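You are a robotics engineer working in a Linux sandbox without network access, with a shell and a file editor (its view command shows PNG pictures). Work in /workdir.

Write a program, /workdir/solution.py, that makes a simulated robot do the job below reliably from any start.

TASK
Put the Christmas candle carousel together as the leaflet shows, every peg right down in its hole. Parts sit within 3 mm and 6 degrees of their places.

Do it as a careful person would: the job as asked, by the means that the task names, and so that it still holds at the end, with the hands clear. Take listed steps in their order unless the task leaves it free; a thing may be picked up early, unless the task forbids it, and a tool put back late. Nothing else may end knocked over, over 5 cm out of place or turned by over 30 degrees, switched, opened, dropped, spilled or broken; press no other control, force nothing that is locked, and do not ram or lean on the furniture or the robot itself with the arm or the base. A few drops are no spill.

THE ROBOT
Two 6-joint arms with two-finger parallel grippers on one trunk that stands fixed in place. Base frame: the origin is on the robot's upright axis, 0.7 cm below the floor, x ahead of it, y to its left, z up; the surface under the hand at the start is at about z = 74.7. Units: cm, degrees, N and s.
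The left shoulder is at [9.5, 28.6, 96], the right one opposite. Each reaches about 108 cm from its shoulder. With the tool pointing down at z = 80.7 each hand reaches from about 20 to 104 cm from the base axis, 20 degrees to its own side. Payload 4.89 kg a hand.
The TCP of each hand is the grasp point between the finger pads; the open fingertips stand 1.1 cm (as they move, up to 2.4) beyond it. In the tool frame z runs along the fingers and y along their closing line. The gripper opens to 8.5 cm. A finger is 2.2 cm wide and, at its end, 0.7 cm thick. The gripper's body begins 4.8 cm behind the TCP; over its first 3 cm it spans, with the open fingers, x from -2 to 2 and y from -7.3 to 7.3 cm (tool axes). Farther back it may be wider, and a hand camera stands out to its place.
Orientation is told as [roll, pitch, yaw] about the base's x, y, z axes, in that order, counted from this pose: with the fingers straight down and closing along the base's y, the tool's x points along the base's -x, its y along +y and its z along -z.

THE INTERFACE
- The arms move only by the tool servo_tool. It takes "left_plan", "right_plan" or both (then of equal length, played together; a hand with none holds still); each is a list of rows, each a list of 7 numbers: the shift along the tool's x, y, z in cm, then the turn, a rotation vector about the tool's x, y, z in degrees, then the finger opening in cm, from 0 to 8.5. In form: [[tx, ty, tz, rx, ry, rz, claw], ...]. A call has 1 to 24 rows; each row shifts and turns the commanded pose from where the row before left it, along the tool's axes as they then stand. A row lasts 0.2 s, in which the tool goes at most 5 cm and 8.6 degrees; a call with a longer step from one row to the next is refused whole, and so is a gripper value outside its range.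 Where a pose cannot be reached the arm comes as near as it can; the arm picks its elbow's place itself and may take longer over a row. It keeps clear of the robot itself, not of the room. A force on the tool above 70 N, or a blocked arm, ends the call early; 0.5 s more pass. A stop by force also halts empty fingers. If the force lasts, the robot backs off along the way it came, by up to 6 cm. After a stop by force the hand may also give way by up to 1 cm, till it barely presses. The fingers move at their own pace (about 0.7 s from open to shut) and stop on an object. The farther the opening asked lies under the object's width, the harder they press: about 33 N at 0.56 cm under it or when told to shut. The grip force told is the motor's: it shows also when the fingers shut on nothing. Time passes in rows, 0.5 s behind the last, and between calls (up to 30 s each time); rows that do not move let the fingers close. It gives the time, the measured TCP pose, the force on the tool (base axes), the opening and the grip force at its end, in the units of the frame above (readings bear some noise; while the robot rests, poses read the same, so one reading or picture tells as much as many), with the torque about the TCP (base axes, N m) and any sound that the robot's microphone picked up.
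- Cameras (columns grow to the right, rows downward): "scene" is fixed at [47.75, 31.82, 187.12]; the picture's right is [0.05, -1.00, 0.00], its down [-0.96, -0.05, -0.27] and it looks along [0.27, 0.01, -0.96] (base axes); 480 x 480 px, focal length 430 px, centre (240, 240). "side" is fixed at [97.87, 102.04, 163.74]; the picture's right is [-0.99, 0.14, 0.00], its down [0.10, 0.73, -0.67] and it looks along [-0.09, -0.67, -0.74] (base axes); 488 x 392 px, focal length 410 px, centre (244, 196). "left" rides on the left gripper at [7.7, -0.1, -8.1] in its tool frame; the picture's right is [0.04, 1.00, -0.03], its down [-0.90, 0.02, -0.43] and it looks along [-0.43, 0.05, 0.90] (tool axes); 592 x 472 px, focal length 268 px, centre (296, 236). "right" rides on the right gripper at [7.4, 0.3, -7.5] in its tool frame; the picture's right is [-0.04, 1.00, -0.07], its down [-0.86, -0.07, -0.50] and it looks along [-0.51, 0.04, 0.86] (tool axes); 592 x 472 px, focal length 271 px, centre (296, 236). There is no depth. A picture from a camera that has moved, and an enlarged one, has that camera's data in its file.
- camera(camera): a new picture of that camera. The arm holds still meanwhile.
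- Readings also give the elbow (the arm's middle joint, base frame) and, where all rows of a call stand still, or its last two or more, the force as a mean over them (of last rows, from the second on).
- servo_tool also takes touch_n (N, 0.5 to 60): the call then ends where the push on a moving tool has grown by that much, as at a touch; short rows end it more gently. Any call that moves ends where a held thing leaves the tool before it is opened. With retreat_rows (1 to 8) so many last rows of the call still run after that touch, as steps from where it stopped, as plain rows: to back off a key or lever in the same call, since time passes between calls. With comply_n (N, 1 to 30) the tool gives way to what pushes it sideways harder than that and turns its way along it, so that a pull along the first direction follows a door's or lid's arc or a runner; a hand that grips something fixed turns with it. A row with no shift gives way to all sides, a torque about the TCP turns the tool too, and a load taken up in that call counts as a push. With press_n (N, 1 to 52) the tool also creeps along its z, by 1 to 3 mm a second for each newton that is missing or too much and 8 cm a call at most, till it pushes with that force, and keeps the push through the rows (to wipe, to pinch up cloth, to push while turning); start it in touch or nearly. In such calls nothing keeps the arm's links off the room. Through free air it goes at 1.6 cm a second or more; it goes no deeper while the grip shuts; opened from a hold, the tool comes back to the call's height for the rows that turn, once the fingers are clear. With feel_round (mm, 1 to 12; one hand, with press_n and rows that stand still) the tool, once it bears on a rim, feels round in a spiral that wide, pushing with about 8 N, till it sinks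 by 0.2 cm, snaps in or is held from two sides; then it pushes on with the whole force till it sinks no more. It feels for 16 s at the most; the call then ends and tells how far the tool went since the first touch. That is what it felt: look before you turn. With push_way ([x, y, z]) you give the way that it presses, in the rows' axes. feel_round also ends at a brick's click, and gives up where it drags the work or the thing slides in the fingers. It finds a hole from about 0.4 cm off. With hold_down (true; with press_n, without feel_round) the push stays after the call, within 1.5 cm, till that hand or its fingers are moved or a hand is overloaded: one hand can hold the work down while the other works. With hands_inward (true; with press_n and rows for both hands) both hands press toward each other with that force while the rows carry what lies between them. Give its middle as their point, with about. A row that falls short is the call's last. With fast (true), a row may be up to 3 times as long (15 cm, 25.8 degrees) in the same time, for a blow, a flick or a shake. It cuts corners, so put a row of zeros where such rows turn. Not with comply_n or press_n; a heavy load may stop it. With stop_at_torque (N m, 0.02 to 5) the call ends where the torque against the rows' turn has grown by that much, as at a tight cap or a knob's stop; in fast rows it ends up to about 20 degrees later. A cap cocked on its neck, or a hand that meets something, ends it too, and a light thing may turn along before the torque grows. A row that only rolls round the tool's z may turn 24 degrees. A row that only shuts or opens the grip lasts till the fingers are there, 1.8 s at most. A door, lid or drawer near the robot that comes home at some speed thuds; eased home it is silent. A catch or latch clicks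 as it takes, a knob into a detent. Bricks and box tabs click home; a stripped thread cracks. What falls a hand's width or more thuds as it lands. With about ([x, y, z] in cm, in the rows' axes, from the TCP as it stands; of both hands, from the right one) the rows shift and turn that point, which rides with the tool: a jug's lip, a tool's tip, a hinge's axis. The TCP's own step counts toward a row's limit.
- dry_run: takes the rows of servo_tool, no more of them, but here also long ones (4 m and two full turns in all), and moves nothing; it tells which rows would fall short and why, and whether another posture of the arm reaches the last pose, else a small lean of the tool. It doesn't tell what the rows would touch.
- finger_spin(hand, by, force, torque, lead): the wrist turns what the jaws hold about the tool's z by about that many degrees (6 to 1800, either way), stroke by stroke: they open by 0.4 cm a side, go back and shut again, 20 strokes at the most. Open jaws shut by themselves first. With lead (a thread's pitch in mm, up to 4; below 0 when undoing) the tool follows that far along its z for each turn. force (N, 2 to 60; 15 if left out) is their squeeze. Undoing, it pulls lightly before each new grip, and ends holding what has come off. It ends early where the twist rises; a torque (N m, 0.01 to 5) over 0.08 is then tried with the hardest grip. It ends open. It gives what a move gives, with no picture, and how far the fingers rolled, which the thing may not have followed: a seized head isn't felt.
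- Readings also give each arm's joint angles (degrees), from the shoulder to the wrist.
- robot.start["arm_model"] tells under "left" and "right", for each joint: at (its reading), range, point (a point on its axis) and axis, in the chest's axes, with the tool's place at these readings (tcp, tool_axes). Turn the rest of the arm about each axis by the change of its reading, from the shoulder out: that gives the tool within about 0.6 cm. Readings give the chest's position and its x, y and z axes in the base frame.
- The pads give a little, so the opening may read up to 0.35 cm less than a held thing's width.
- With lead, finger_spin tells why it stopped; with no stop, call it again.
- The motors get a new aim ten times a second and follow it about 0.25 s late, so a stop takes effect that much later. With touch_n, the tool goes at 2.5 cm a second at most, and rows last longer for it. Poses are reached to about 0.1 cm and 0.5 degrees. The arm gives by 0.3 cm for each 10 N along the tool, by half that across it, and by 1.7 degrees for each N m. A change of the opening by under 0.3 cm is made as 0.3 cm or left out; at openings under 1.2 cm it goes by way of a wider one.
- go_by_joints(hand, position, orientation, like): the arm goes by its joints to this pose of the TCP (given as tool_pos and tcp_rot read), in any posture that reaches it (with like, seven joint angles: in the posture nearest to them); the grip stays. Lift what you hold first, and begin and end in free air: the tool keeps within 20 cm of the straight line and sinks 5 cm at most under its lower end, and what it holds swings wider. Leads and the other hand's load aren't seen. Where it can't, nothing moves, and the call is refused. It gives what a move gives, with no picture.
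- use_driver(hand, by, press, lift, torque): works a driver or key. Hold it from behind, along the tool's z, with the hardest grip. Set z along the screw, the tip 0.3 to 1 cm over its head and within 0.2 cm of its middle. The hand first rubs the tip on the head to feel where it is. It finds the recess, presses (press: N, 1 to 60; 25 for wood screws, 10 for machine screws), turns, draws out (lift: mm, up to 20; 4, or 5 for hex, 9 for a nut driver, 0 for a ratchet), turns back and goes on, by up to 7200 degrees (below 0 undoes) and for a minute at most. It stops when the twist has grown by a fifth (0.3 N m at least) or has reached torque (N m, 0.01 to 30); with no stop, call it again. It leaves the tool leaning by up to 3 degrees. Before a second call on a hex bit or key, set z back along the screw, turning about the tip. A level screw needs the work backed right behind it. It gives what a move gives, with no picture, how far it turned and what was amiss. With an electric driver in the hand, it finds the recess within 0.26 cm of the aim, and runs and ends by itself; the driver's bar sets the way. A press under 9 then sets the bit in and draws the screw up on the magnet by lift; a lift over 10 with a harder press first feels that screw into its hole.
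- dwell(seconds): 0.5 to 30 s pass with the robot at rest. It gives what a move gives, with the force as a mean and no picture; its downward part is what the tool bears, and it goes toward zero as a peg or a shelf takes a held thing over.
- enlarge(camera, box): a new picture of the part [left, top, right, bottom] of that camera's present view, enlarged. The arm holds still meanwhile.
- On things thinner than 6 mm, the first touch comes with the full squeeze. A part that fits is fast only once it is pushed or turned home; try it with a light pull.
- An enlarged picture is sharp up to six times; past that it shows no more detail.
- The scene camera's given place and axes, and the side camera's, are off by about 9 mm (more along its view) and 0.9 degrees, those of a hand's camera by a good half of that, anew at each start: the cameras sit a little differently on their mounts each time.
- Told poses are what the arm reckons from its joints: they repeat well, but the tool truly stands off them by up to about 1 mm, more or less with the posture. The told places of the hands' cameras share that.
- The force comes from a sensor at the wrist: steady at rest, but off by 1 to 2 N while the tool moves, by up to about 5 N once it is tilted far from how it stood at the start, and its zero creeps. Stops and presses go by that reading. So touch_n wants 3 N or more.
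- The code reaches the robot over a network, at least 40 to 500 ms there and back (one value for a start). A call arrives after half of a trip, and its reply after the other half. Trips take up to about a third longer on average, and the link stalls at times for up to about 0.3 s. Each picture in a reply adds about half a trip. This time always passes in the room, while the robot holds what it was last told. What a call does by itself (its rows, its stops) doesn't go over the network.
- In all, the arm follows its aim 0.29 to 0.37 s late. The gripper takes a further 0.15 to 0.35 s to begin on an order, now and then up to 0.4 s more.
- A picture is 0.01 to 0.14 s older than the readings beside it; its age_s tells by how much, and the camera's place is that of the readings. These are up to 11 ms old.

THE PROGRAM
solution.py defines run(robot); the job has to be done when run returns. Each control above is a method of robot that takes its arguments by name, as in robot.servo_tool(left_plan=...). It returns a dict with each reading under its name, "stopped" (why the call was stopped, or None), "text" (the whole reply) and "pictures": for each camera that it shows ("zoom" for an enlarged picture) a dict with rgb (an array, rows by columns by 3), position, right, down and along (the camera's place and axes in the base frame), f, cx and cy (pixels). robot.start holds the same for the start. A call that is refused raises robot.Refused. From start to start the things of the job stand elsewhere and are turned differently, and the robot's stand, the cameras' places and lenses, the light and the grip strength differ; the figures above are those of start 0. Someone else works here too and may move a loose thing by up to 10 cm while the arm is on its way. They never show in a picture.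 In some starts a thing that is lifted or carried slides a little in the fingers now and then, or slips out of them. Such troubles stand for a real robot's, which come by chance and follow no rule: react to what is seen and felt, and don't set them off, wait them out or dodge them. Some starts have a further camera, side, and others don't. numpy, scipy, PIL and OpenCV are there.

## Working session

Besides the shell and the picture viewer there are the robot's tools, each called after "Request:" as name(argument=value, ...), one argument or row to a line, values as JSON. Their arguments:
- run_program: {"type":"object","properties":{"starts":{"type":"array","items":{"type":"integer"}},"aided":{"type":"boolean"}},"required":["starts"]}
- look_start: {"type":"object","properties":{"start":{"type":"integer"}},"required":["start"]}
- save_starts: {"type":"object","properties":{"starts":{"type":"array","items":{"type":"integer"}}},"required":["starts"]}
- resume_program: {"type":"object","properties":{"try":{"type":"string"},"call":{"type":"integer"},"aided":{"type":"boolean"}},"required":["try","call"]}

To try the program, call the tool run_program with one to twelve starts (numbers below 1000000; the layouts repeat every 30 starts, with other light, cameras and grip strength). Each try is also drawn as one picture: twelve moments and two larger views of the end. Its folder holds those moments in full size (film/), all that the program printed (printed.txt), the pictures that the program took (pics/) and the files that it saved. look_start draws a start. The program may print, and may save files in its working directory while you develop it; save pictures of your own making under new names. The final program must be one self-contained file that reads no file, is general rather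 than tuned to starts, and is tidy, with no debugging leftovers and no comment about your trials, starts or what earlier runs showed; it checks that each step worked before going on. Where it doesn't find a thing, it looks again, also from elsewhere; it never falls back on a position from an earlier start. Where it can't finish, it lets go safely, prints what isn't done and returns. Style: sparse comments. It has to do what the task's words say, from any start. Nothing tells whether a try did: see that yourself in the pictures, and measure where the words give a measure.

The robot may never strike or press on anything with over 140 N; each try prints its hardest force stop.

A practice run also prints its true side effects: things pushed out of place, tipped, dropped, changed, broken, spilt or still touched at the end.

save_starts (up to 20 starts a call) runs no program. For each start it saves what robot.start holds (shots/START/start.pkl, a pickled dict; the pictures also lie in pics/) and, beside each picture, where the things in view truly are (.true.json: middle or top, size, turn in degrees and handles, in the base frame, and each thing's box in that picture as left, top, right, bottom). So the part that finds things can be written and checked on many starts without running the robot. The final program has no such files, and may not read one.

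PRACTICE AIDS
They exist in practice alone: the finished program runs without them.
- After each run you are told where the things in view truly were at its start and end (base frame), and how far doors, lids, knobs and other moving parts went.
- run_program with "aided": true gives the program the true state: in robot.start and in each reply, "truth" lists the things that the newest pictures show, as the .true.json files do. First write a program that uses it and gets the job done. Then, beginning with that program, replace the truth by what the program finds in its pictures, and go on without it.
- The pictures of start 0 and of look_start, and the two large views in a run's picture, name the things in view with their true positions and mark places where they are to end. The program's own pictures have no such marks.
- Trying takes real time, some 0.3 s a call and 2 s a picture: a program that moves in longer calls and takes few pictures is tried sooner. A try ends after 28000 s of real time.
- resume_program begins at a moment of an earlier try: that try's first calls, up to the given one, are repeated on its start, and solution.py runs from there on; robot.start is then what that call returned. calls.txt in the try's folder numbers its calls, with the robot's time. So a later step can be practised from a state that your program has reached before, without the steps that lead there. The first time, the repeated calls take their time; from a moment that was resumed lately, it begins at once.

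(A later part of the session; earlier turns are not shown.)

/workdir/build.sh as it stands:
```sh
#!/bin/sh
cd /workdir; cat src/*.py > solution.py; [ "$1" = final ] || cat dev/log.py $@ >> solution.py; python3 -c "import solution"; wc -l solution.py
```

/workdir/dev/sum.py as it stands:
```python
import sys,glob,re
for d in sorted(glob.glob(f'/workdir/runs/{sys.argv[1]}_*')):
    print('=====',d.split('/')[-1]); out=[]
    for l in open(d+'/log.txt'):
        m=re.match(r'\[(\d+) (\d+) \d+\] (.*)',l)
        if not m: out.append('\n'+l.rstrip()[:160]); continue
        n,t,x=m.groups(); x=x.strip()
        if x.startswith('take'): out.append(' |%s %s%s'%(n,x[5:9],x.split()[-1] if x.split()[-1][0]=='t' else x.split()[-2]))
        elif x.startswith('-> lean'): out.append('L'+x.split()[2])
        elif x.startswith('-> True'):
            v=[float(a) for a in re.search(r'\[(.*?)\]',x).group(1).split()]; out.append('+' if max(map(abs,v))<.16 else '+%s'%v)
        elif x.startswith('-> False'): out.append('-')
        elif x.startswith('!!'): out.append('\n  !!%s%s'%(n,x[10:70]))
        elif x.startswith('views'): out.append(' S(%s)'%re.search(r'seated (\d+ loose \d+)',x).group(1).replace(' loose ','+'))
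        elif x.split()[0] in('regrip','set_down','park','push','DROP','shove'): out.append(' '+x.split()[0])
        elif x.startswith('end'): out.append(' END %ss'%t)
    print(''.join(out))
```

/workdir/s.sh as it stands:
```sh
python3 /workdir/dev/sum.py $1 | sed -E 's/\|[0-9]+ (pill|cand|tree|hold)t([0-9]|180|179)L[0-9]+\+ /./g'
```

Request:
run_program(
  starts=[234,221,238,212,229,236],
)

```text
start 234: the program ran to its end; ended at 741 s after 484 calls; force stops 0; side effects: none; picture: runs/027_start234/film.png
truly, at the start (base frame, cm): carousel fan middle [110.8, 54.2, 77.6], turned -45.0 degrees; carousel roof middle [91.4, 42.5, 76.4], turned -140.0 degrees; snowman turntable middle [101.6, 35.5, 83.5], turned -58.0 degrees; carousel base middle [92.6, 18.4, 76.1], turned 58.0 degrees; carousel pillar middle [75.6, 8.4, 81.3], turned 37.0 degrees; candle holder middle [57.1, 25.9, 75.4], turned 171.0 degrees; carousel candle middle [71.1, 13.3, 78.3], turned 149.0 degrees; wooden fir tree middle [65.6, 28.6, 78.2], turned 151.0 degrees; carousel pillar middle [70.7, 3.9, 81.3], turned 157.0 degrees; candle holder middle [75.8, 36.7, 76.5], turned 157.0 degrees; carousel candle middle [66.1, 8.8, 78.3], turned -131.0 degrees; wooden fir tree middle [69.2, 29.0, 78.2], turned -113.0 degrees; carousel pillar middle [65.7, -0.7, 81.3], turned 130.0 degrees; candle holder middle [71.0, 17.2, 76.5], turned -169.0 degrees; carousel candle middle [61.2, 4.3, 78.3], turned -95.0 degrees; wooden fir tree middle [49.3, 8.2, 78.2], turned 169.0 degrees
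truly, at the end (base frame, cm): carousel fan middle [80.9, 26.0, 93.8], turned -33.0 degrees; carousel roof middle [80.8, 26.0, 88.4], turned -123.0 degrees; snowman turntable middle [80.9, 26.0, 84.4], turned -59.0 degrees; carousel base middle [80.8, 26.0, 76.1], turned 57.0 degrees; carousel pillar middle [75.5, 24.8, 82.1], turned 54.0 degrees; candle holder middle [90.5, 28.0, 77.5], turned -159.0 degrees; carousel candle middle [82.9, 16.3, 80.6], turned 110.0 degrees; wooden fir tree middle [84.7, 31.9, 79.2], turned 35.0 degrees; carousel pillar middle [81.9, 20.7, 82.1], turned 120.0 degrees; candle holder middle [78.8, 35.6, 77.5], turned 73.0 degrees; carousel candle middle [90.5, 28.0, 80.6], turned -130.0 degrees; wooden fir tree middle [86.8, 22.1, 79.2], turned 36.0 degrees; carousel pillar middle [79.7, 31.3, 82.1], turned 93.0 degrees; candle holder middle [71.1, 23.9, 77.5], turned 114.0 degrees; carousel candle middle [78.8, 35.6, 80.6], turned -126.0 degrees; wooden fir tree middle [74.8, 29.8, 79.2], turned 120.0 degrees
The carousel is complete.

start 221: the program ran to its end; ended at 745 s after 530 calls; force stops 0; side effects: none; picture: runs/027_start221/film.png
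truly, at the start (base frame, cm): carousel fan middle [111.8, 39.4, 77.4], turned -51.0 degrees; carousel roof middle [91.6, 37.2, 76.3], turned 113.0 degrees; snowman turntable middle [98.0, 27.8, 83.6], turned -126.0 degrees; carousel base middle [86.8, 16.8, 76.0], turned -136.0 degrees; carousel pillar middle [79.6, -1.9, 81.2], turned -65.0 degrees; candle holder middle [50.7, -9.1, 76.4], turned 3.0 degrees; carousel candle middle [73.3, 4.8, 78.2], turned 60.0 degrees; wooden fir tree middle [77.4, 30.5, 78.1], turned -122.0 degrees; carousel pillar middle [72.1, -2.9, 81.2], turned -89.0 degrees; candle holder middle [72.0, 9.1, 76.4], turned 80.0 degrees; carousel candle middle [68.3, 0.0, 78.2], turned 130.0 degrees; wooden fir tree middle [44.6, -3.3, 78.1], turned -70.0 degrees; carousel pillar middle [68.0, -9.8, 81.4], turned -136.0 degrees; candle holder middle [67.5, 4.1, 76.4], turned -23.0 degrees; carousel candle middle [63.3, -4.8, 78.2], turned -157.0 degrees; wooden fir tree middle [51.0, -3.6, 78.1], turned -115.0 degrees
truly, at the end (base frame, cm): carousel fan middle [80.5, 23.5, 94.2], turned -46.0 degrees; carousel roof middle [80.5, 23.5, 88.6], turned 134.0 degrees; snowman turntable middle [80.5, 23.5, 84.5], turned -125.0 degrees; carousel base middle [80.5, 23.4, 76.0], turned -136.0 degrees; carousel pillar middle [86.1, 23.4, 82.1], turned -44.0 degrees; candle holder middle [80.6, 33.6, 77.3], turned -24.0 degrees; carousel candle middle [80.4, 13.3, 80.6], turned 9.0 degrees; wooden fir tree middle [85.7, 28.6, 79.1], turned 98.0 degrees; carousel pillar middle [80.6, 29.0, 82.1], turned -138.0 degrees; candle holder middle [90.7, 23.3, 77.3], turned -37.0 degrees; carousel candle middle [70.3, 23.6, 80.6], turned 156.0 degrees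; wooden fir tree middle [75.1, 18.3, 79.1], turned 10.0 degrees; carousel pillar middle [74.9, 23.5, 82.1], turned -109.0 degrees; candle holder middle [80.3, 13.3, 77.3], turned 99.0 degrees; carousel candle middle [80.6, 33.6, 80.6], turned -72.0 degrees; wooden fir tree middle [75.3, 28.8, 79.1], turned -77.0 degrees
Looking again: the base can't be pushed on
The carousel is complete.

start 238: the program ran to its end; ended at 704 s after 469 calls; force stops 0; side effects: none; picture: runs/027_start238/film.png
truly, at the start (base frame, cm): carousel fan middle [108.2, 47.7, 78.4], turned 11.0 degrees; carousel roof middle [83.2, 53.9, 77.1], turned 157.0 degrees; snowman turntable middle [100.5, 29.1, 83.1], turned 131.0 degrees; carousel base middle [86.5, 23.3, 77.0], turned 136.0 degrees; carousel pillar middle [72.9, 13.0, 81.9], turned 79.0 degrees; candle holder middle [52.8, 25.0, 76.2], turned -44.0 degrees; carousel candle middle [69.8, 15.4, 79.1], turned -148.0 degrees; wooden fir tree middle [70.7, 38.3, 79.0], turned -7.0 degrees; carousel pillar middle [70.9, 3.5, 81.9], turned 26.0 degrees; candle holder middle [50.2, -1.1, 77.3], turned -17.0 degrees; carousel candle middle [65.1, 10.7, 79.1], turned -29.0 degrees; wooden fir tree middle [62.4, 28.7, 79.0], turned -107.0 degrees; carousel pillar middle [65.2, 1.3, 82.1], turned -77.0 degrees; candle holder middle [49.0, 19.6, 76.0], turned 124.0 degrees; carousel candle middle [60.5, 6.0, 79.1], turned -53.0 degrees; wooden fir tree middle [58.4, 30.6, 77.9], turned -173.0 degrees
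truly, at the end (base frame, cm): carousel fan middle [81.6, 28.0, 94.4], turned 28.0 degrees; carousel roof middle [81.6, 28.1, 89.1], turned 136.0 degrees; snowman turntable middle [81.6, 28.1, 85.1], turned 145.0 degrees; carousel base middle [81.6, 28.0, 77.0], turned 136.0 degrees; carousel pillar middle [81.7, 22.7, 82.9], turned 17.0 degrees; candle holder middle [91.3, 28.2, 78.3], turned 13.0 degrees; carousel candle middle [71.9, 27.9, 81.4], turned -141.0 degrees; wooden fir tree middle [76.6, 33.0, 80.0], turned -54.0 degrees; carousel pillar middle [76.3, 28.0, 82.9], turned 37.0 degrees; candle holder middle [71.9, 27.9, 78.3], turned -8.0 degrees; carousel candle middle [81.5, 37.8, 81.4], turned 46.0 degrees; wooden fir tree middle [76.7, 23.0, 80.0], turned -42.0 degrees; carousel pillar middle [86.9, 28.1, 82.9], turned -53.0 degrees; candle holder middle [81.8, 18.3, 78.3], turned 95.0 degrees; carousel candle middle [81.7, 18.3, 81.4], turned -75.0 degrees; wooden fir tree middle [86.5, 33.1, 80.0], turned 96.0 degrees
The carousel is complete.

start 212: the program ran to its end; ended at 772 s after 486 calls; force stops 0; side effects: none; picture: runs/027_start212/film.png
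truly, at the start (base frame, cm): carousel fan middle [103.5, 67.1, 78.5], turned 167.0 degrees; carousel roof middle [87.1, 54.2, 77.4], turned 43.0 degrees; snowman turntable middle [90.1, 37.5, 84.6], turned -177.0 degrees; carousel base middle [70.8, 45.0, 77.1], turned 134.0 degrees; carousel pillar middle [72.7, 18.9, 82.4], turned -134.0 degrees; candle holder middle [85.9, 24.7, 76.0], turned -162.0 degrees; carousel candle middle [65.3, 25.4, 79.3], turned -68.0 degrees; wooden fir tree middle [47.8, 5.1, 78.1], turned -58.0 degrees; carousel pillar middle [67.9, 14.0, 82.4], turned -90.0 degrees; candle holder middle [52.7, 23.4, 77.5], turned 86.0 degrees; carousel candle middle [63.0, 18.7, 79.3], turned 77.0 degrees; wooden fir tree middle [65.2, -2.5, 76.7], turned 60.0 degrees; carousel pillar middle [61.5, 10.7, 82.2], turned 126.0 degrees; candle holder middle [45.6, 27.7, 76.0], turned 9.0 degrees; carousel candle middle [58.3, 13.8, 79.3], turned -145.0 degrees; wooden fir tree middle [43.3, 12.6, 79.2], turned 75.0 degrees
truly, at the end (base frame, cm): carousel fan middle [74.2, 41.4, 95.1], turned 169.0 degrees; carousel roof middle [74.3, 41.5, 89.6], turned 43.0 degrees; snowman turntable middle [74.2, 41.5, 85.5], turned -178.0 degrees; carousel base middle [74.2, 41.5, 77.1], turned 134.0 degrees; carousel pillar middle [68.7, 41.7, 83.2], turned -117.0 degrees; candle holder middle [64.1, 41.7, 78.4], turned -90.0 degrees; carousel candle middle [74.4, 51.5, 81.7], turned -8.0 degrees; wooden fir tree middle [69.2, 46.8, 80.2], turned -106.0 degrees; carousel pillar middle [74.1, 35.9, 83.2], turned -8.0 degrees; candle holder middle [74.5, 51.5, 78.4], turned 153.0 degrees; carousel candle middle [64.0, 41.7, 81.7], turned 97.0 degrees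; wooden fir tree middle [79.5, 46.5, 80.2], turned -18.0 degrees; carousel pillar middle [79.7, 41.3, 83.2], turned 155.0 degrees; candle holder middle [74.0, 31.4, 78.4], turned -61.0 degrees; carousel candle middle [84.3, 41.3, 81.7], turned -105.0 degrees; wooden fir tree middle [68.9, 36.4, 80.2], turned 147.0 degrees
The carousel is complete.

start 229: the program ran to its end; ended at 775 s after 500 calls; force stops 0; side effects: none; picture: runs/027_start229/film.png
truly, at the start (base frame, cm): carousel fan middle [109.7, 45.9, 76.7], turned -143.0 degrees; carousel roof middle [91.1, 42.1, 75.6], turned 148.0 degrees; snowman turntable middle [91.3, 14.5, 82.7], turned -73.0 degrees; carousel base middle [76.3, 28.3, 75.3], turned -130.0 degrees; carousel pillar middle [80.4, 4.6, 80.4], turned -46.0 degrees; candle holder middle [58.5, 25.1, 74.3], turned -118.0 degrees; carousel candle middle [74.4, 11.5, 77.5], turned -138.0 degrees; wooden fir tree middle [56.0, -16.3, 74.2], turned 135.0 degrees; carousel pillar middle [74.2, 1.9, 80.6], turned 47.0 degrees; candle holder middle [51.0, 3.1, 75.7], turned -146.0 degrees; carousel candle middle [68.1, 8.8, 77.5], turned 172.0 degrees; wooden fir tree middle [79.3, 10.6, 77.4], turned 0.0 degrees; carousel pillar middle [66.8, -1.8, 80.4], turned 13.0 degrees; candle holder middle [58.6, 1.2, 75.4], turned -156.0 degrees; carousel candle middle [63.0, 3.6, 77.5], turned 163.0 degrees; wooden fir tree middle [51.4, -2.1, 77.4], turned -36.0 degrees
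truly, at the end (base frame, cm): carousel fan middle [78.6, 26.4, 93.1], turned -148.0 degrees; carousel roof middle [78.6, 26.4, 87.7], turned 140.0 degrees; snowman turntable middle [78.6, 26.4, 83.6], turned -64.0 degrees; carousel base middle [78.6, 26.4, 75.3], turned -130.0 degrees; carousel pillar middle [84.0, 26.9, 81.3], turned -33.0 degrees; candle holder middle [79.4, 16.5, 76.6], turned -131.0 degrees; carousel candle middle [68.6, 25.7, 79.8], turned -138.0 degrees; wooden fir tree middle [73.9, 20.9, 78.4], turned -24.0 degrees; carousel pillar middle [78.1, 31.9, 81.3], turned 4.0 degrees; candle holder middle [77.7, 36.4, 76.6], turned 158.0 degrees; carousel candle middle [88.5, 27.3, 79.8], turned 168.0 degrees; wooden fir tree middle [73.0, 31.1, 78.4], turned -150.0 degrees; carousel pillar middle [73.1, 25.9, 81.3], turned 41.0 degrees; candle holder middle [68.6, 25.6, 76.6], turned -119.0 degrees; carousel candle middle [79.4, 16.5, 79.8], turned 140.0 degrees; wooden fir tree middle [83.2, 32.0, 78.4], turned -58.0 degrees
The carousel is complete.

start 236: the simulator could not run this start; take another
```

```bash
cd /workdir && ./s.sh 027 2>&1 | tail -80; ./build.sh final; wc -l solution.py; awk 'length>120' solution.py | head; grep -n '#' solution.py | head -100
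```

```text
===== 027_start212
 S(0+19) push park |54 turnt0L0 set_down push S(0+19) |107 turnt0L0+ .......|227 treet66L75 regrip |245 treet71L35+ ..|293 holdt47L40+ |308 holdt48L30+ ....S(17+2) |419 rooft0L0+ |434 fan@t0L25+ S(19+0) END 772s
===== 027_start221
 S(0+19) push park |56 treet0L0 set_down push
  !!71 the base can't be pushed on S(0+19) push S(0+19) |157 turnt0L15+ ...........|340 holdt48L30+ ....S(17+2) |458 rooft1L0+ |473 fan@t0L40+ S(19+0) END 745s
===== 027_start229
 S(0+19) push S(0+19) |101 turnt0L10+ .......|224 treet100L105 regrip |244 treet71L35+ .|276 holdt46L10+ |291 holdt46L25+ |306 holdt48L50-+ ....S(17+2) |428 rooft1L5+ |443 fan@t0L35+ S(19+0) END 775s
===== 027_start234
 S(0+19) push park |54 treet0L0 set_down push park |65 holdt1L0 set_down push S(0+19) |119 turnt0L20+ ......|225 treet1L10-+ .........S(17+2) |417 rooft1L0+ |432 fan@t0L40+ S(19+0) END 741s
===== 027_start238
 S(0+19) push S(0+19) |101 turnt0L20+ ...........|281 holdt48L25+ ....S(17+2) |397 rooft9L0+ |412 fan@t0L30+ S(19+0) END 704s
1715 solution.py
1715 solution.py
21:# ---------------------------------------------------------------- geometry
107:# ---------------------------------------------------------------- shapes
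108:# Sizes are those of a kit whose base is 19 cm wide; the kit's scale is measured at each start.
109:# A shape is a list of convex pieces, each a colour and its corner points, with z along the part's axis.
128:# Hue, saturation and value of each colour: the middles, then the half ranges.
171:# The leaflet, and the space in which the parts printed on it seem to lie.
328:# ---------------------------------------------------------------- pictures
525:# ---------------------------------------------------------------- fitting shapes to pictures
718:# ---------------------------------------------------------------- the arms
929:# ---------------------------------------------------------------- choosing grips
931:# Where each part is held: the lowest height for a fingertip, the band that the pads bear on, and its width.
935:# Further bands, good only for shifting a part.
939:# For parts that are not round: the turn after which they look the same, and the sides from which they are gripped.
1050:# ---------------------------------------------------------------- what lies on the table
1052:# The leaflet's steps: where on the base each kind of part goes, how high its foot ends, and how far it slides in.
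1196:# ---------------------------------------------------------------- the job
1199:# About where a board on the table has its top; the cameras then measure it.
1201:# Survey views in the mat's frame: the point looked at, the eye, and the hand's turn.
1204:# Views round the base, for finding the camera's error: bearing, distance, height, and the hand's turn.
1206:# For a change of grip: how far up each part the right hand's fingers come, and its width there.
1334:    # ------------------------------------------------------------ taking a part and putting it down
1339:        # A part that is only to be shifted may be pinched with the fingertips resting on what lies beside it.
1488:    # ------------------------------------------------------------ changing the grip
1532:    # ------------------------------------------------------------ putting a part in
1629:    # ------------------------------------------------------------ bringing the base within reach
1661:    # ------------------------------------------------------------ the whole
```

Request:
run_program(
  starts=[241,243,244,245,246,247],
)

```text
start 241: the program ran to its end; ended at 642 s after 433 calls; force stops 0; side effects: none; picture: runs/028_start241/film.png
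truly, at the start (base frame, cm): carousel fan middle [102.0, 66.4, 78.1], turned 112.0 degrees; carousel roof middle [82.7, 54.2, 76.9], turned -22.0 degrees; snowman turntable middle [97.7, 42.8, 84.2], turned -127.0 degrees; carousel base middle [79.7, 34.2, 76.6], turned -132.0 degrees; carousel pillar middle [73.2, 17.6, 82.0], turned -166.0 degrees; candle holder middle [72.8, 50.5, 77.0], turned -50.0 degrees; carousel candle middle [68.1, 22.2, 78.9], turned 3.0 degrees; wooden fir tree middle [67.2, 42.4, 78.8], turned 127.0 degrees; carousel pillar middle [68.6, 12.5, 82.0], turned -132.0 degrees; candle holder middle [59.1, 18.3, 76.8], turned 151.0 degrees; carousel candle middle [63.5, 17.1, 78.9], turned -144.0 degrees; wooden fir tree middle [65.5, 30.6, 78.8], turned 76.0 degrees; carousel pillar middle [63.9, 7.4, 82.0], turned 93.0 degrees; candle holder middle [46.1, 26.7, 75.6], turned 159.0 degrees; carousel candle middle [58.9, 12.0, 78.9], turned -23.0 degrees; wooden fir tree middle [63.0, 40.3, 78.8], turned -100.0 degrees
truly, at the end (base frame, cm): carousel fan middle [79.7, 34.2, 94.7], turned 84.0 degrees; carousel roof middle [79.7, 34.2, 89.2], turned -42.0 degrees; snowman turntable middle [79.7, 34.2, 85.1], turned -126.0 degrees; carousel base middle [79.7, 34.2, 76.6], turned -132.0 degrees; carousel pillar middle [74.2, 33.9, 82.8], turned -144.0 degrees; candle holder middle [89.8, 34.6, 78.0], turned -84.0 degrees; carousel candle middle [79.3, 44.2, 81.2], turned 75.0 degrees; wooden fir tree middle [74.3, 39.1, 79.8], turned 93.0 degrees; carousel pillar middle [85.3, 34.4, 82.8], turned -117.0 degrees; candle holder middle [69.6, 33.7, 78.0], turned -170.0 degrees; carousel candle middle [89.8, 34.6, 81.2], turned -153.0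 degrees; wooden fir tree middle [74.8, 28.8, 79.8], turned 90.0 degrees; carousel pillar middle [79.5, 39.7, 82.8], turned -170.0 degrees; candle holder middle [79.2, 44.3, 78.0], turned -109.0 degrees; carousel candle middle [80.2, 24.0, 81.2], turned 83.0 degrees; wooden fir tree middle [84.6, 39.6, 79.8], turned 109.0 degrees
The carousel is complete.

start 243: the program ran to its end; ended at 649 s after 428 calls; force stops 0; side effects: none; picture: runs/028_start243/film.png
truly, at the start (base frame, cm): carousel fan middle [104.6, 53.8, 77.6], turned 179.0 degrees; carousel roof middle [70.5, 50.1, 76.5], turned -148.0 degrees; snowman turntable middle [94.7, 37.4, 82.3], turned 47.0 degrees; carousel base middle [77.0, 33.6, 76.2], turned -127.0 degrees; carousel pillar middle [70.6, 16.4, 81.3], turned -44.0 degrees; candle holder middle [48.4, 15.1, 76.3], turned -59.0 degrees; carousel candle middle [65.5, 20.6, 78.4], turned 46.0 degrees; wooden fir tree middle [58.1, 32.7, 78.3], turned 170.0 degrees; carousel pillar middle [66.4, 11.3, 81.3], turned -129.0 degrees; candle holder middle [47.7, 27.7, 75.2], turned -22.0 degrees; carousel candle middle [61.3, 15.5, 78.4], turned -129.0 degrees; wooden fir tree middle [64.2, 42.2, 78.3], turned 16.0 degrees; carousel pillar middle [59.5, 6.5, 81.1], turned -175.0 degrees; candle holder middle [43.0, 22.6, 75.2], turned 35.0 degrees; carousel candle middle [55.5, 12.0, 78.4], turned -44.0 degrees; wooden fir tree middle [40.8, 10.9, 78.3], turned 15.0 degrees
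truly, at the end (base frame, cm): carousel fan middle [77.1, 33.7, 93.5], turned 179.0 degrees; carousel roof middle [77.2, 33.7, 88.2], turned -127.0 degrees; snowman turntable middle [77.1, 33.7, 84.3], turned 58.0 degrees; carousel base middle [77.1, 33.7, 76.2], turned -127.0 degrees; carousel pillar middle [71.8, 33.0, 82.1], turned -22.0 degrees; candle holder middle [67.4, 32.4, 77.5], turned -7.0 degrees; carousel candle middle [86.7, 35.0, 80.6], turned 26.0 degrees; wooden fir tree middle [81.4, 39.3, 79.2], turned 44.0 degrees; carousel pillar middle [77.8, 28.4, 82.1], turned -167.0 degrees; candle holder middle [78.4, 24.1, 77.5], turned -61.0 degrees; carousel candle middle [67.4, 32.3, 80.6], turned -114.0 degrees; wooden fir tree middle [82.7, 29.5, 79.2], turned 148.0 degrees; carousel pillar middle [82.3, 34.4, 82.1], turned -146.0 degrees; candle holder middle [75.8, 43.3, 77.5], turned 154.0 degrees; carousel candle middle [75.8, 43.3, 80.6], turned -81.0 degrees; wooden fir tree middle [71.5, 38.0, 79.2], turned 26.0 degrees
The carousel is complete.

start 244: the program ran to its end; ended at 923 s after 535 calls; force stops 0; side effects: none; picture: runs/028_start244/film.png
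truly, at the start (base frame, cm): carousel fan middle [107.5, 45.8, 77.9], turned 4.0 degrees; carousel roof middle [86.7, 39.7, 76.7], turned 96.0 degrees; snowman turntable middle [95.3, 25.5, 83.9], turned 176.0 degrees; carousel base middle [82.9, 17.5, 76.4], turned -143.0 degrees; carousel pillar middle [73.2, 0.2, 81.5], turned 134.0 degrees; candle holder middle [50.3, -10.6, 76.8], turned -76.0 degrees; carousel candle middle [68.3, 8.0, 78.7], turned 91.0 degrees; wooden fir tree middle [50.8, 6.4, 78.6], turned 31.0 degrees; carousel pillar middle [67.0, -1.5, 81.7], turned -143.0 degrees; candle holder middle [73.9, 33.0, 76.8], turned 135.0 degrees; carousel candle middle [63.2, 6.9, 78.7], turned -89.0 degrees; wooden fir tree middle [60.7, 13.7, 78.6], turned 151.0 degrees; carousel pillar middle [61.5, -5.6, 81.7], turned -64.0 degrees; candle holder middle [37.1, 2.6, 75.4], turned 144.0 degrees; carousel candle middle [57.4, -0.1, 78.7], turned -34.0 degrees; wooden fir tree middle [69.1, 11.9, 78.6], turned -38.0 degrees
truly, at the end (base frame, cm): carousel fan middle [79.4, 22.4, 94.3], turned 1.0 degrees; carousel roof middle [79.4, 22.4, 88.9], turned 37.0 degrees; snowman turntable middle [79.4, 22.5, 84.8], turned -175.0 degrees; carousel base middle [79.4, 22.4, 76.4], turned -143.0 degrees; carousel pillar middle [78.6, 17.0, 82.5], turned 78.0 degrees; candle holder middle [89.3, 21.0, 77.8], turned -23.0 degrees; carousel candle middle [80.8, 32.3, 81.0], turned 163.0 degrees; wooden fir tree middle [73.5, 18.1, 79.5], turned 89.0 degrees; carousel pillar middle [74.0, 23.2, 82.5], turned -122.0 degrees; candle holder middle [69.5, 23.9, 77.8], turned 133.0 degrees; carousel candle middle [89.3, 21.1, 81.0], turned -52.0 degrees; wooden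 fir tree middle [85.2, 26.8, 79.5], turned 32.0 degrees; carousel pillar middle [84.8, 21.6, 82.5], turned -39.0 degrees; candle holder middle [80.8, 32.3, 77.8], turned -174.0 degrees; carousel candle middle [69.5, 23.9, 81.0], turned -12.0 degrees; wooden fir tree middle [75.0, 28.3, 79.5], turned -18.0 degrees
Looking again: the fan has slipped out of the fingers
The carousel is complete.

start 245: the program ran to its end; ended at 771 s after 428 calls; force stops 0; side effects: none; picture: runs/028_start245/film.png
truly, at the start (base frame, cm): carousel fan middle [107.0, 52.9, 78.1], turned -156.0 degrees; carousel roof middle [85.3, 47.7, 77.0], turned 35.0 degrees; snowman turntable middle [86.4, 59.8, 84.0], turned 19.0 degrees; carousel base middle [80.6, 27.0, 76.7], turned -130.0 degrees; carousel pillar middle [76.5, 11.7, 81.9], turned -51.0 degrees; candle holder middle [67.1, 39.4, 76.0], turned -160.0 degrees; carousel candle middle [71.4, 16.0, 78.9], turned 2.0 degrees; wooden fir tree middle [92.4, 42.0, 78.8], turned -99.0 degrees; carousel pillar middle [72.3, 6.6, 81.9], turned 157.0 degrees; candle holder middle [63.3, 30.0, 77.1], turned 83.0 degrees; carousel candle middle [67.2, 10.8, 78.9], turned -32.0 degrees; wooden fir tree middle [76.6, 4.9, 77.7], turned 111.0 degrees; carousel pillar middle [68.0, 1.5, 81.9], turned -130.0 degrees; candle holder middle [57.7, 29.2, 75.7], turned -23.0 degrees; carousel candle middle [62.9, 5.7, 78.9], turned -83.0 degrees; wooden fir tree middle [82.2, 11.8, 77.7], turned 53.0 degrees
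truly, at the end (base frame, cm): carousel fan middle [80.6, 27.1, 94.2], turned -148.0 degrees; carousel roof middle [80.6, 26.9, 88.9], turned 50.0 degrees; snowman turntable middle [80.6, 27.0, 84.9], turned -7.0 degrees; carousel base middle [80.6, 27.0, 76.7], turned -130.0 degrees; carousel pillar middle [80.2, 32.4, 82.6], turned 34.0 degrees; candle holder middle [70.9, 26.2, 78.1], turned -176.0 degrees; carousel candle middle [81.4, 17.3, 81.2], turned -44.0 degrees; wooden fir tree middle [76.0, 21.6, 79.8], turned -62.0 degrees; carousel pillar middle [81.0, 21.7, 82.6], turned 94.0 degrees; candle holder middle [79.8, 36.7, 78.1], turned 5.0 degrees; carousel candle middle [79.8, 36.8, 81.2], turned -80.0 degrees; wooden fir tree middle [85.2, 32.4, 79.8], turned 29.0 degrees; carousel pillar middle [85.9, 27.5, 82.6], turned -111.0 degrees; candle holder middle [81.5, 17.3, 78.1], turned -62.0 degrees; carousel candle middle [70.9, 26.2, 81.2], turned -67.0 degrees; wooden fir tree middle [75.2, 31.5, 79.8], turned 71.0 degrees
The carousel is complete.

start 246: the program ran to its end; ended at 601 s after 426 calls; force stops 0; side effects: none; picture: runs/028_start246/film.png
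truly, at the start (base frame, cm): carousel fan middle [102.5, 64.9, 78.4], turned -140.0 degrees; carousel roof middle [77.1, 61.7, 77.2], turned -54.0 degrees; snowman turntable middle [87.2, 47.7, 84.2], turned -132.0 degrees; carousel base middle [75.2, 34.3, 76.9], turned -117.0 degrees; carousel pillar middle [72.0, 14.6, 81.9], turned 33.0 degrees; candle holder middle [62.9, 42.7, 77.3], turned -63.0 degrees; carousel candle middle [65.7, 20.8, 79.1], turned 178.0 degrees; wooden fir tree middle [71.7, 10.6, 77.9], turned -156.0 degrees; carousel pillar middle [66.8, 11.4, 82.1], turned 146.0 degrees; candle holder middle [58.8, 41.1, 75.9], turned -120.0 degrees; carousel candle middle [58.6, 16.1, 79.1], turned -178.0 degrees; wooden fir tree middle [59.0, 34.5, 79.0], turned -160.0 degrees; carousel pillar middle [62.7, 6.2, 82.1], turned 45.0 degrees; candle holder middle [36.9, 8.6, 76.1], turned -147.0 degrees; carousel candle middle [55.2, 11.6, 79.1], turned -54.0 degrees; wooden fir tree middle [44.2, 2.7, 77.9], turned 143.0 degrees
truly, at the end (base frame, cm): carousel fan middle [75.1, 34.3, 94.5], turned -135.0 degrees; carousel roof middle [75.1, 34.3, 89.1], turned -27.0 degrees; snowman turntable middle [75.1, 34.3, 85.2], turned -143.0 degrees; carousel base middle [75.2, 34.3, 76.9], turned -117.0 degrees; carousel pillar middle [76.8, 29.1, 82.9], turned -22.0 degrees; candle holder middle [72.2, 43.7, 78.2], turned -144.0 degrees; carousel candle middle [84.5, 37.3, 81.4], turned 178.0 degrees; wooden fir tree middle [71.9, 27.9, 80.0], turned -64.0 degrees; carousel pillar middle [73.5, 39.5, 82.9], turned 107.0 degrees; candle holder middle [84.5, 37.3, 78.2], turned -63.0 degrees; carousel candle middle [65.8, 31.3, 81.4], turned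 -161.0 degrees; wooden fir tree middle [68.8, 37.6, 80.0], turned 164.0 degrees; carousel pillar middle [70.0, 32.6, 82.9], turned 77.0 degrees; candle holder middle [65.8, 31.2, 78.2], turned -147.0 degrees; carousel candle middle [78.2, 24.9, 81.4], turned -127.0 degrees; wooden fir tree middle [78.4, 40.6, 80.0], turned 7.0 degrees
The carousel is complete.

start 247: the program ran to its end; ended at 677 s after 426 calls; force stops 0; side effects: none; picture: runs/028_start247/film.png
truly, at the start (base frame, cm): carousel fan middle [110.2, 57.5, 77.3], turned 6.0 degrees; carousel roof middle [88.9, 55.8, 76.2], turned -40.0 degrees; snowman turntable middle [100.5, 46.9, 83.1], turned -138.0 degrees; carousel base middle [83.3, 32.3, 75.9], turned -125.0 degrees; carousel pillar middle [73.6, 16.5, 80.8], turned 150.0 degrees; candle holder middle [66.8, 30.3, 76.3], turned 7.0 degrees; carousel candle middle [70.8, 20.0, 78.1], turned 80.0 degrees; wooden fir tree middle [72.5, 37.2, 78.0], turned -76.0 degrees; carousel pillar middle [70.2, 10.7, 81.0], turned 53.0 degrees; candle holder middle [51.3, 26.5, 74.9], turned -150.0 degrees; carousel candle middle [66.5, 13.3, 78.1], turned 171.0 degrees; wooden fir tree middle [60.9, 17.1, 78.0], turned -96.0 degrees; carousel pillar middle [66.1, 4.1, 80.8], turned -11.0 degrees; candle holder middle [39.1, 11.6, 75.1], turned 128.0 degrees; carousel candle middle [58.4, 11.6, 78.1], turned -59.0 degrees; wooden fir tree middle [56.3, 32.1, 76.8], turned -87.0 degrees
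truly, at the end (base frame, cm): carousel fan middle [83.4, 32.3, 93.2], turned 2.0 degrees; carousel roof middle [83.4, 32.3, 87.9], turned -35.0 degrees; snowman turntable middle [83.4, 32.2, 84.0], turned -143.0 degrees; carousel base middle [83.4, 32.3, 75.9], turned -125.0 degrees; carousel pillar middle [88.6, 33.3, 81.8], turned 169.0 degrees; candle holder middle [73.8, 30.5, 77.2], turned 10.0 degrees; carousel candle middle [73.9, 30.6, 80.3], turned 79.0 degrees; wooden fir tree middle [77.6, 36.2, 78.9], turned -83.0 degrees; carousel pillar middle [84.3, 27.0, 81.8], turned -1.0 degrees; candle holder middle [85.1, 22.7, 77.2], turned -175.0 degrees; carousel candle middle [93.0, 34.0, 80.3], turned 177.0 degrees; wooden fir tree middle [87.3, 38.1, 78.9], turned -146.0 degrees; carousel pillar middle [78.2, 31.3, 81.8], turned 13.0 degrees; candle holder middle [92.9, 34.0, 77.2], turned -154.0 degrees; carousel candle middle [81.6, 41.8, 80.3], turned -116.0 degrees; wooden fir tree middle [79.4, 26.5, 78.9], turned -16.0 degrees
The carousel is complete.
```

```bash
cd /workdir && ls runs/028_start241 runs/028_start241/film; python3 -c "
from PIL import Image
im=Image.open('runs/028_start241/film.png'); print(im.size)"; cat runs/028_start244/printed.txt
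```

```text
runs/028_start241:
calls.txt
film
film.png
pics
printed.txt
solution.py

runs/028_start241/film:
00_0s.png
01_24s.png
02_47s.png
03_102s.png
04_132s.png
05_167s.png
06_223s.png
07_281s.png
08_351s.png
09_438s.png
10_544s.png
11_642s.png
(1280, 1000)
Looking again: the fan has slipped out of the fingers
The carousel is complete.
```

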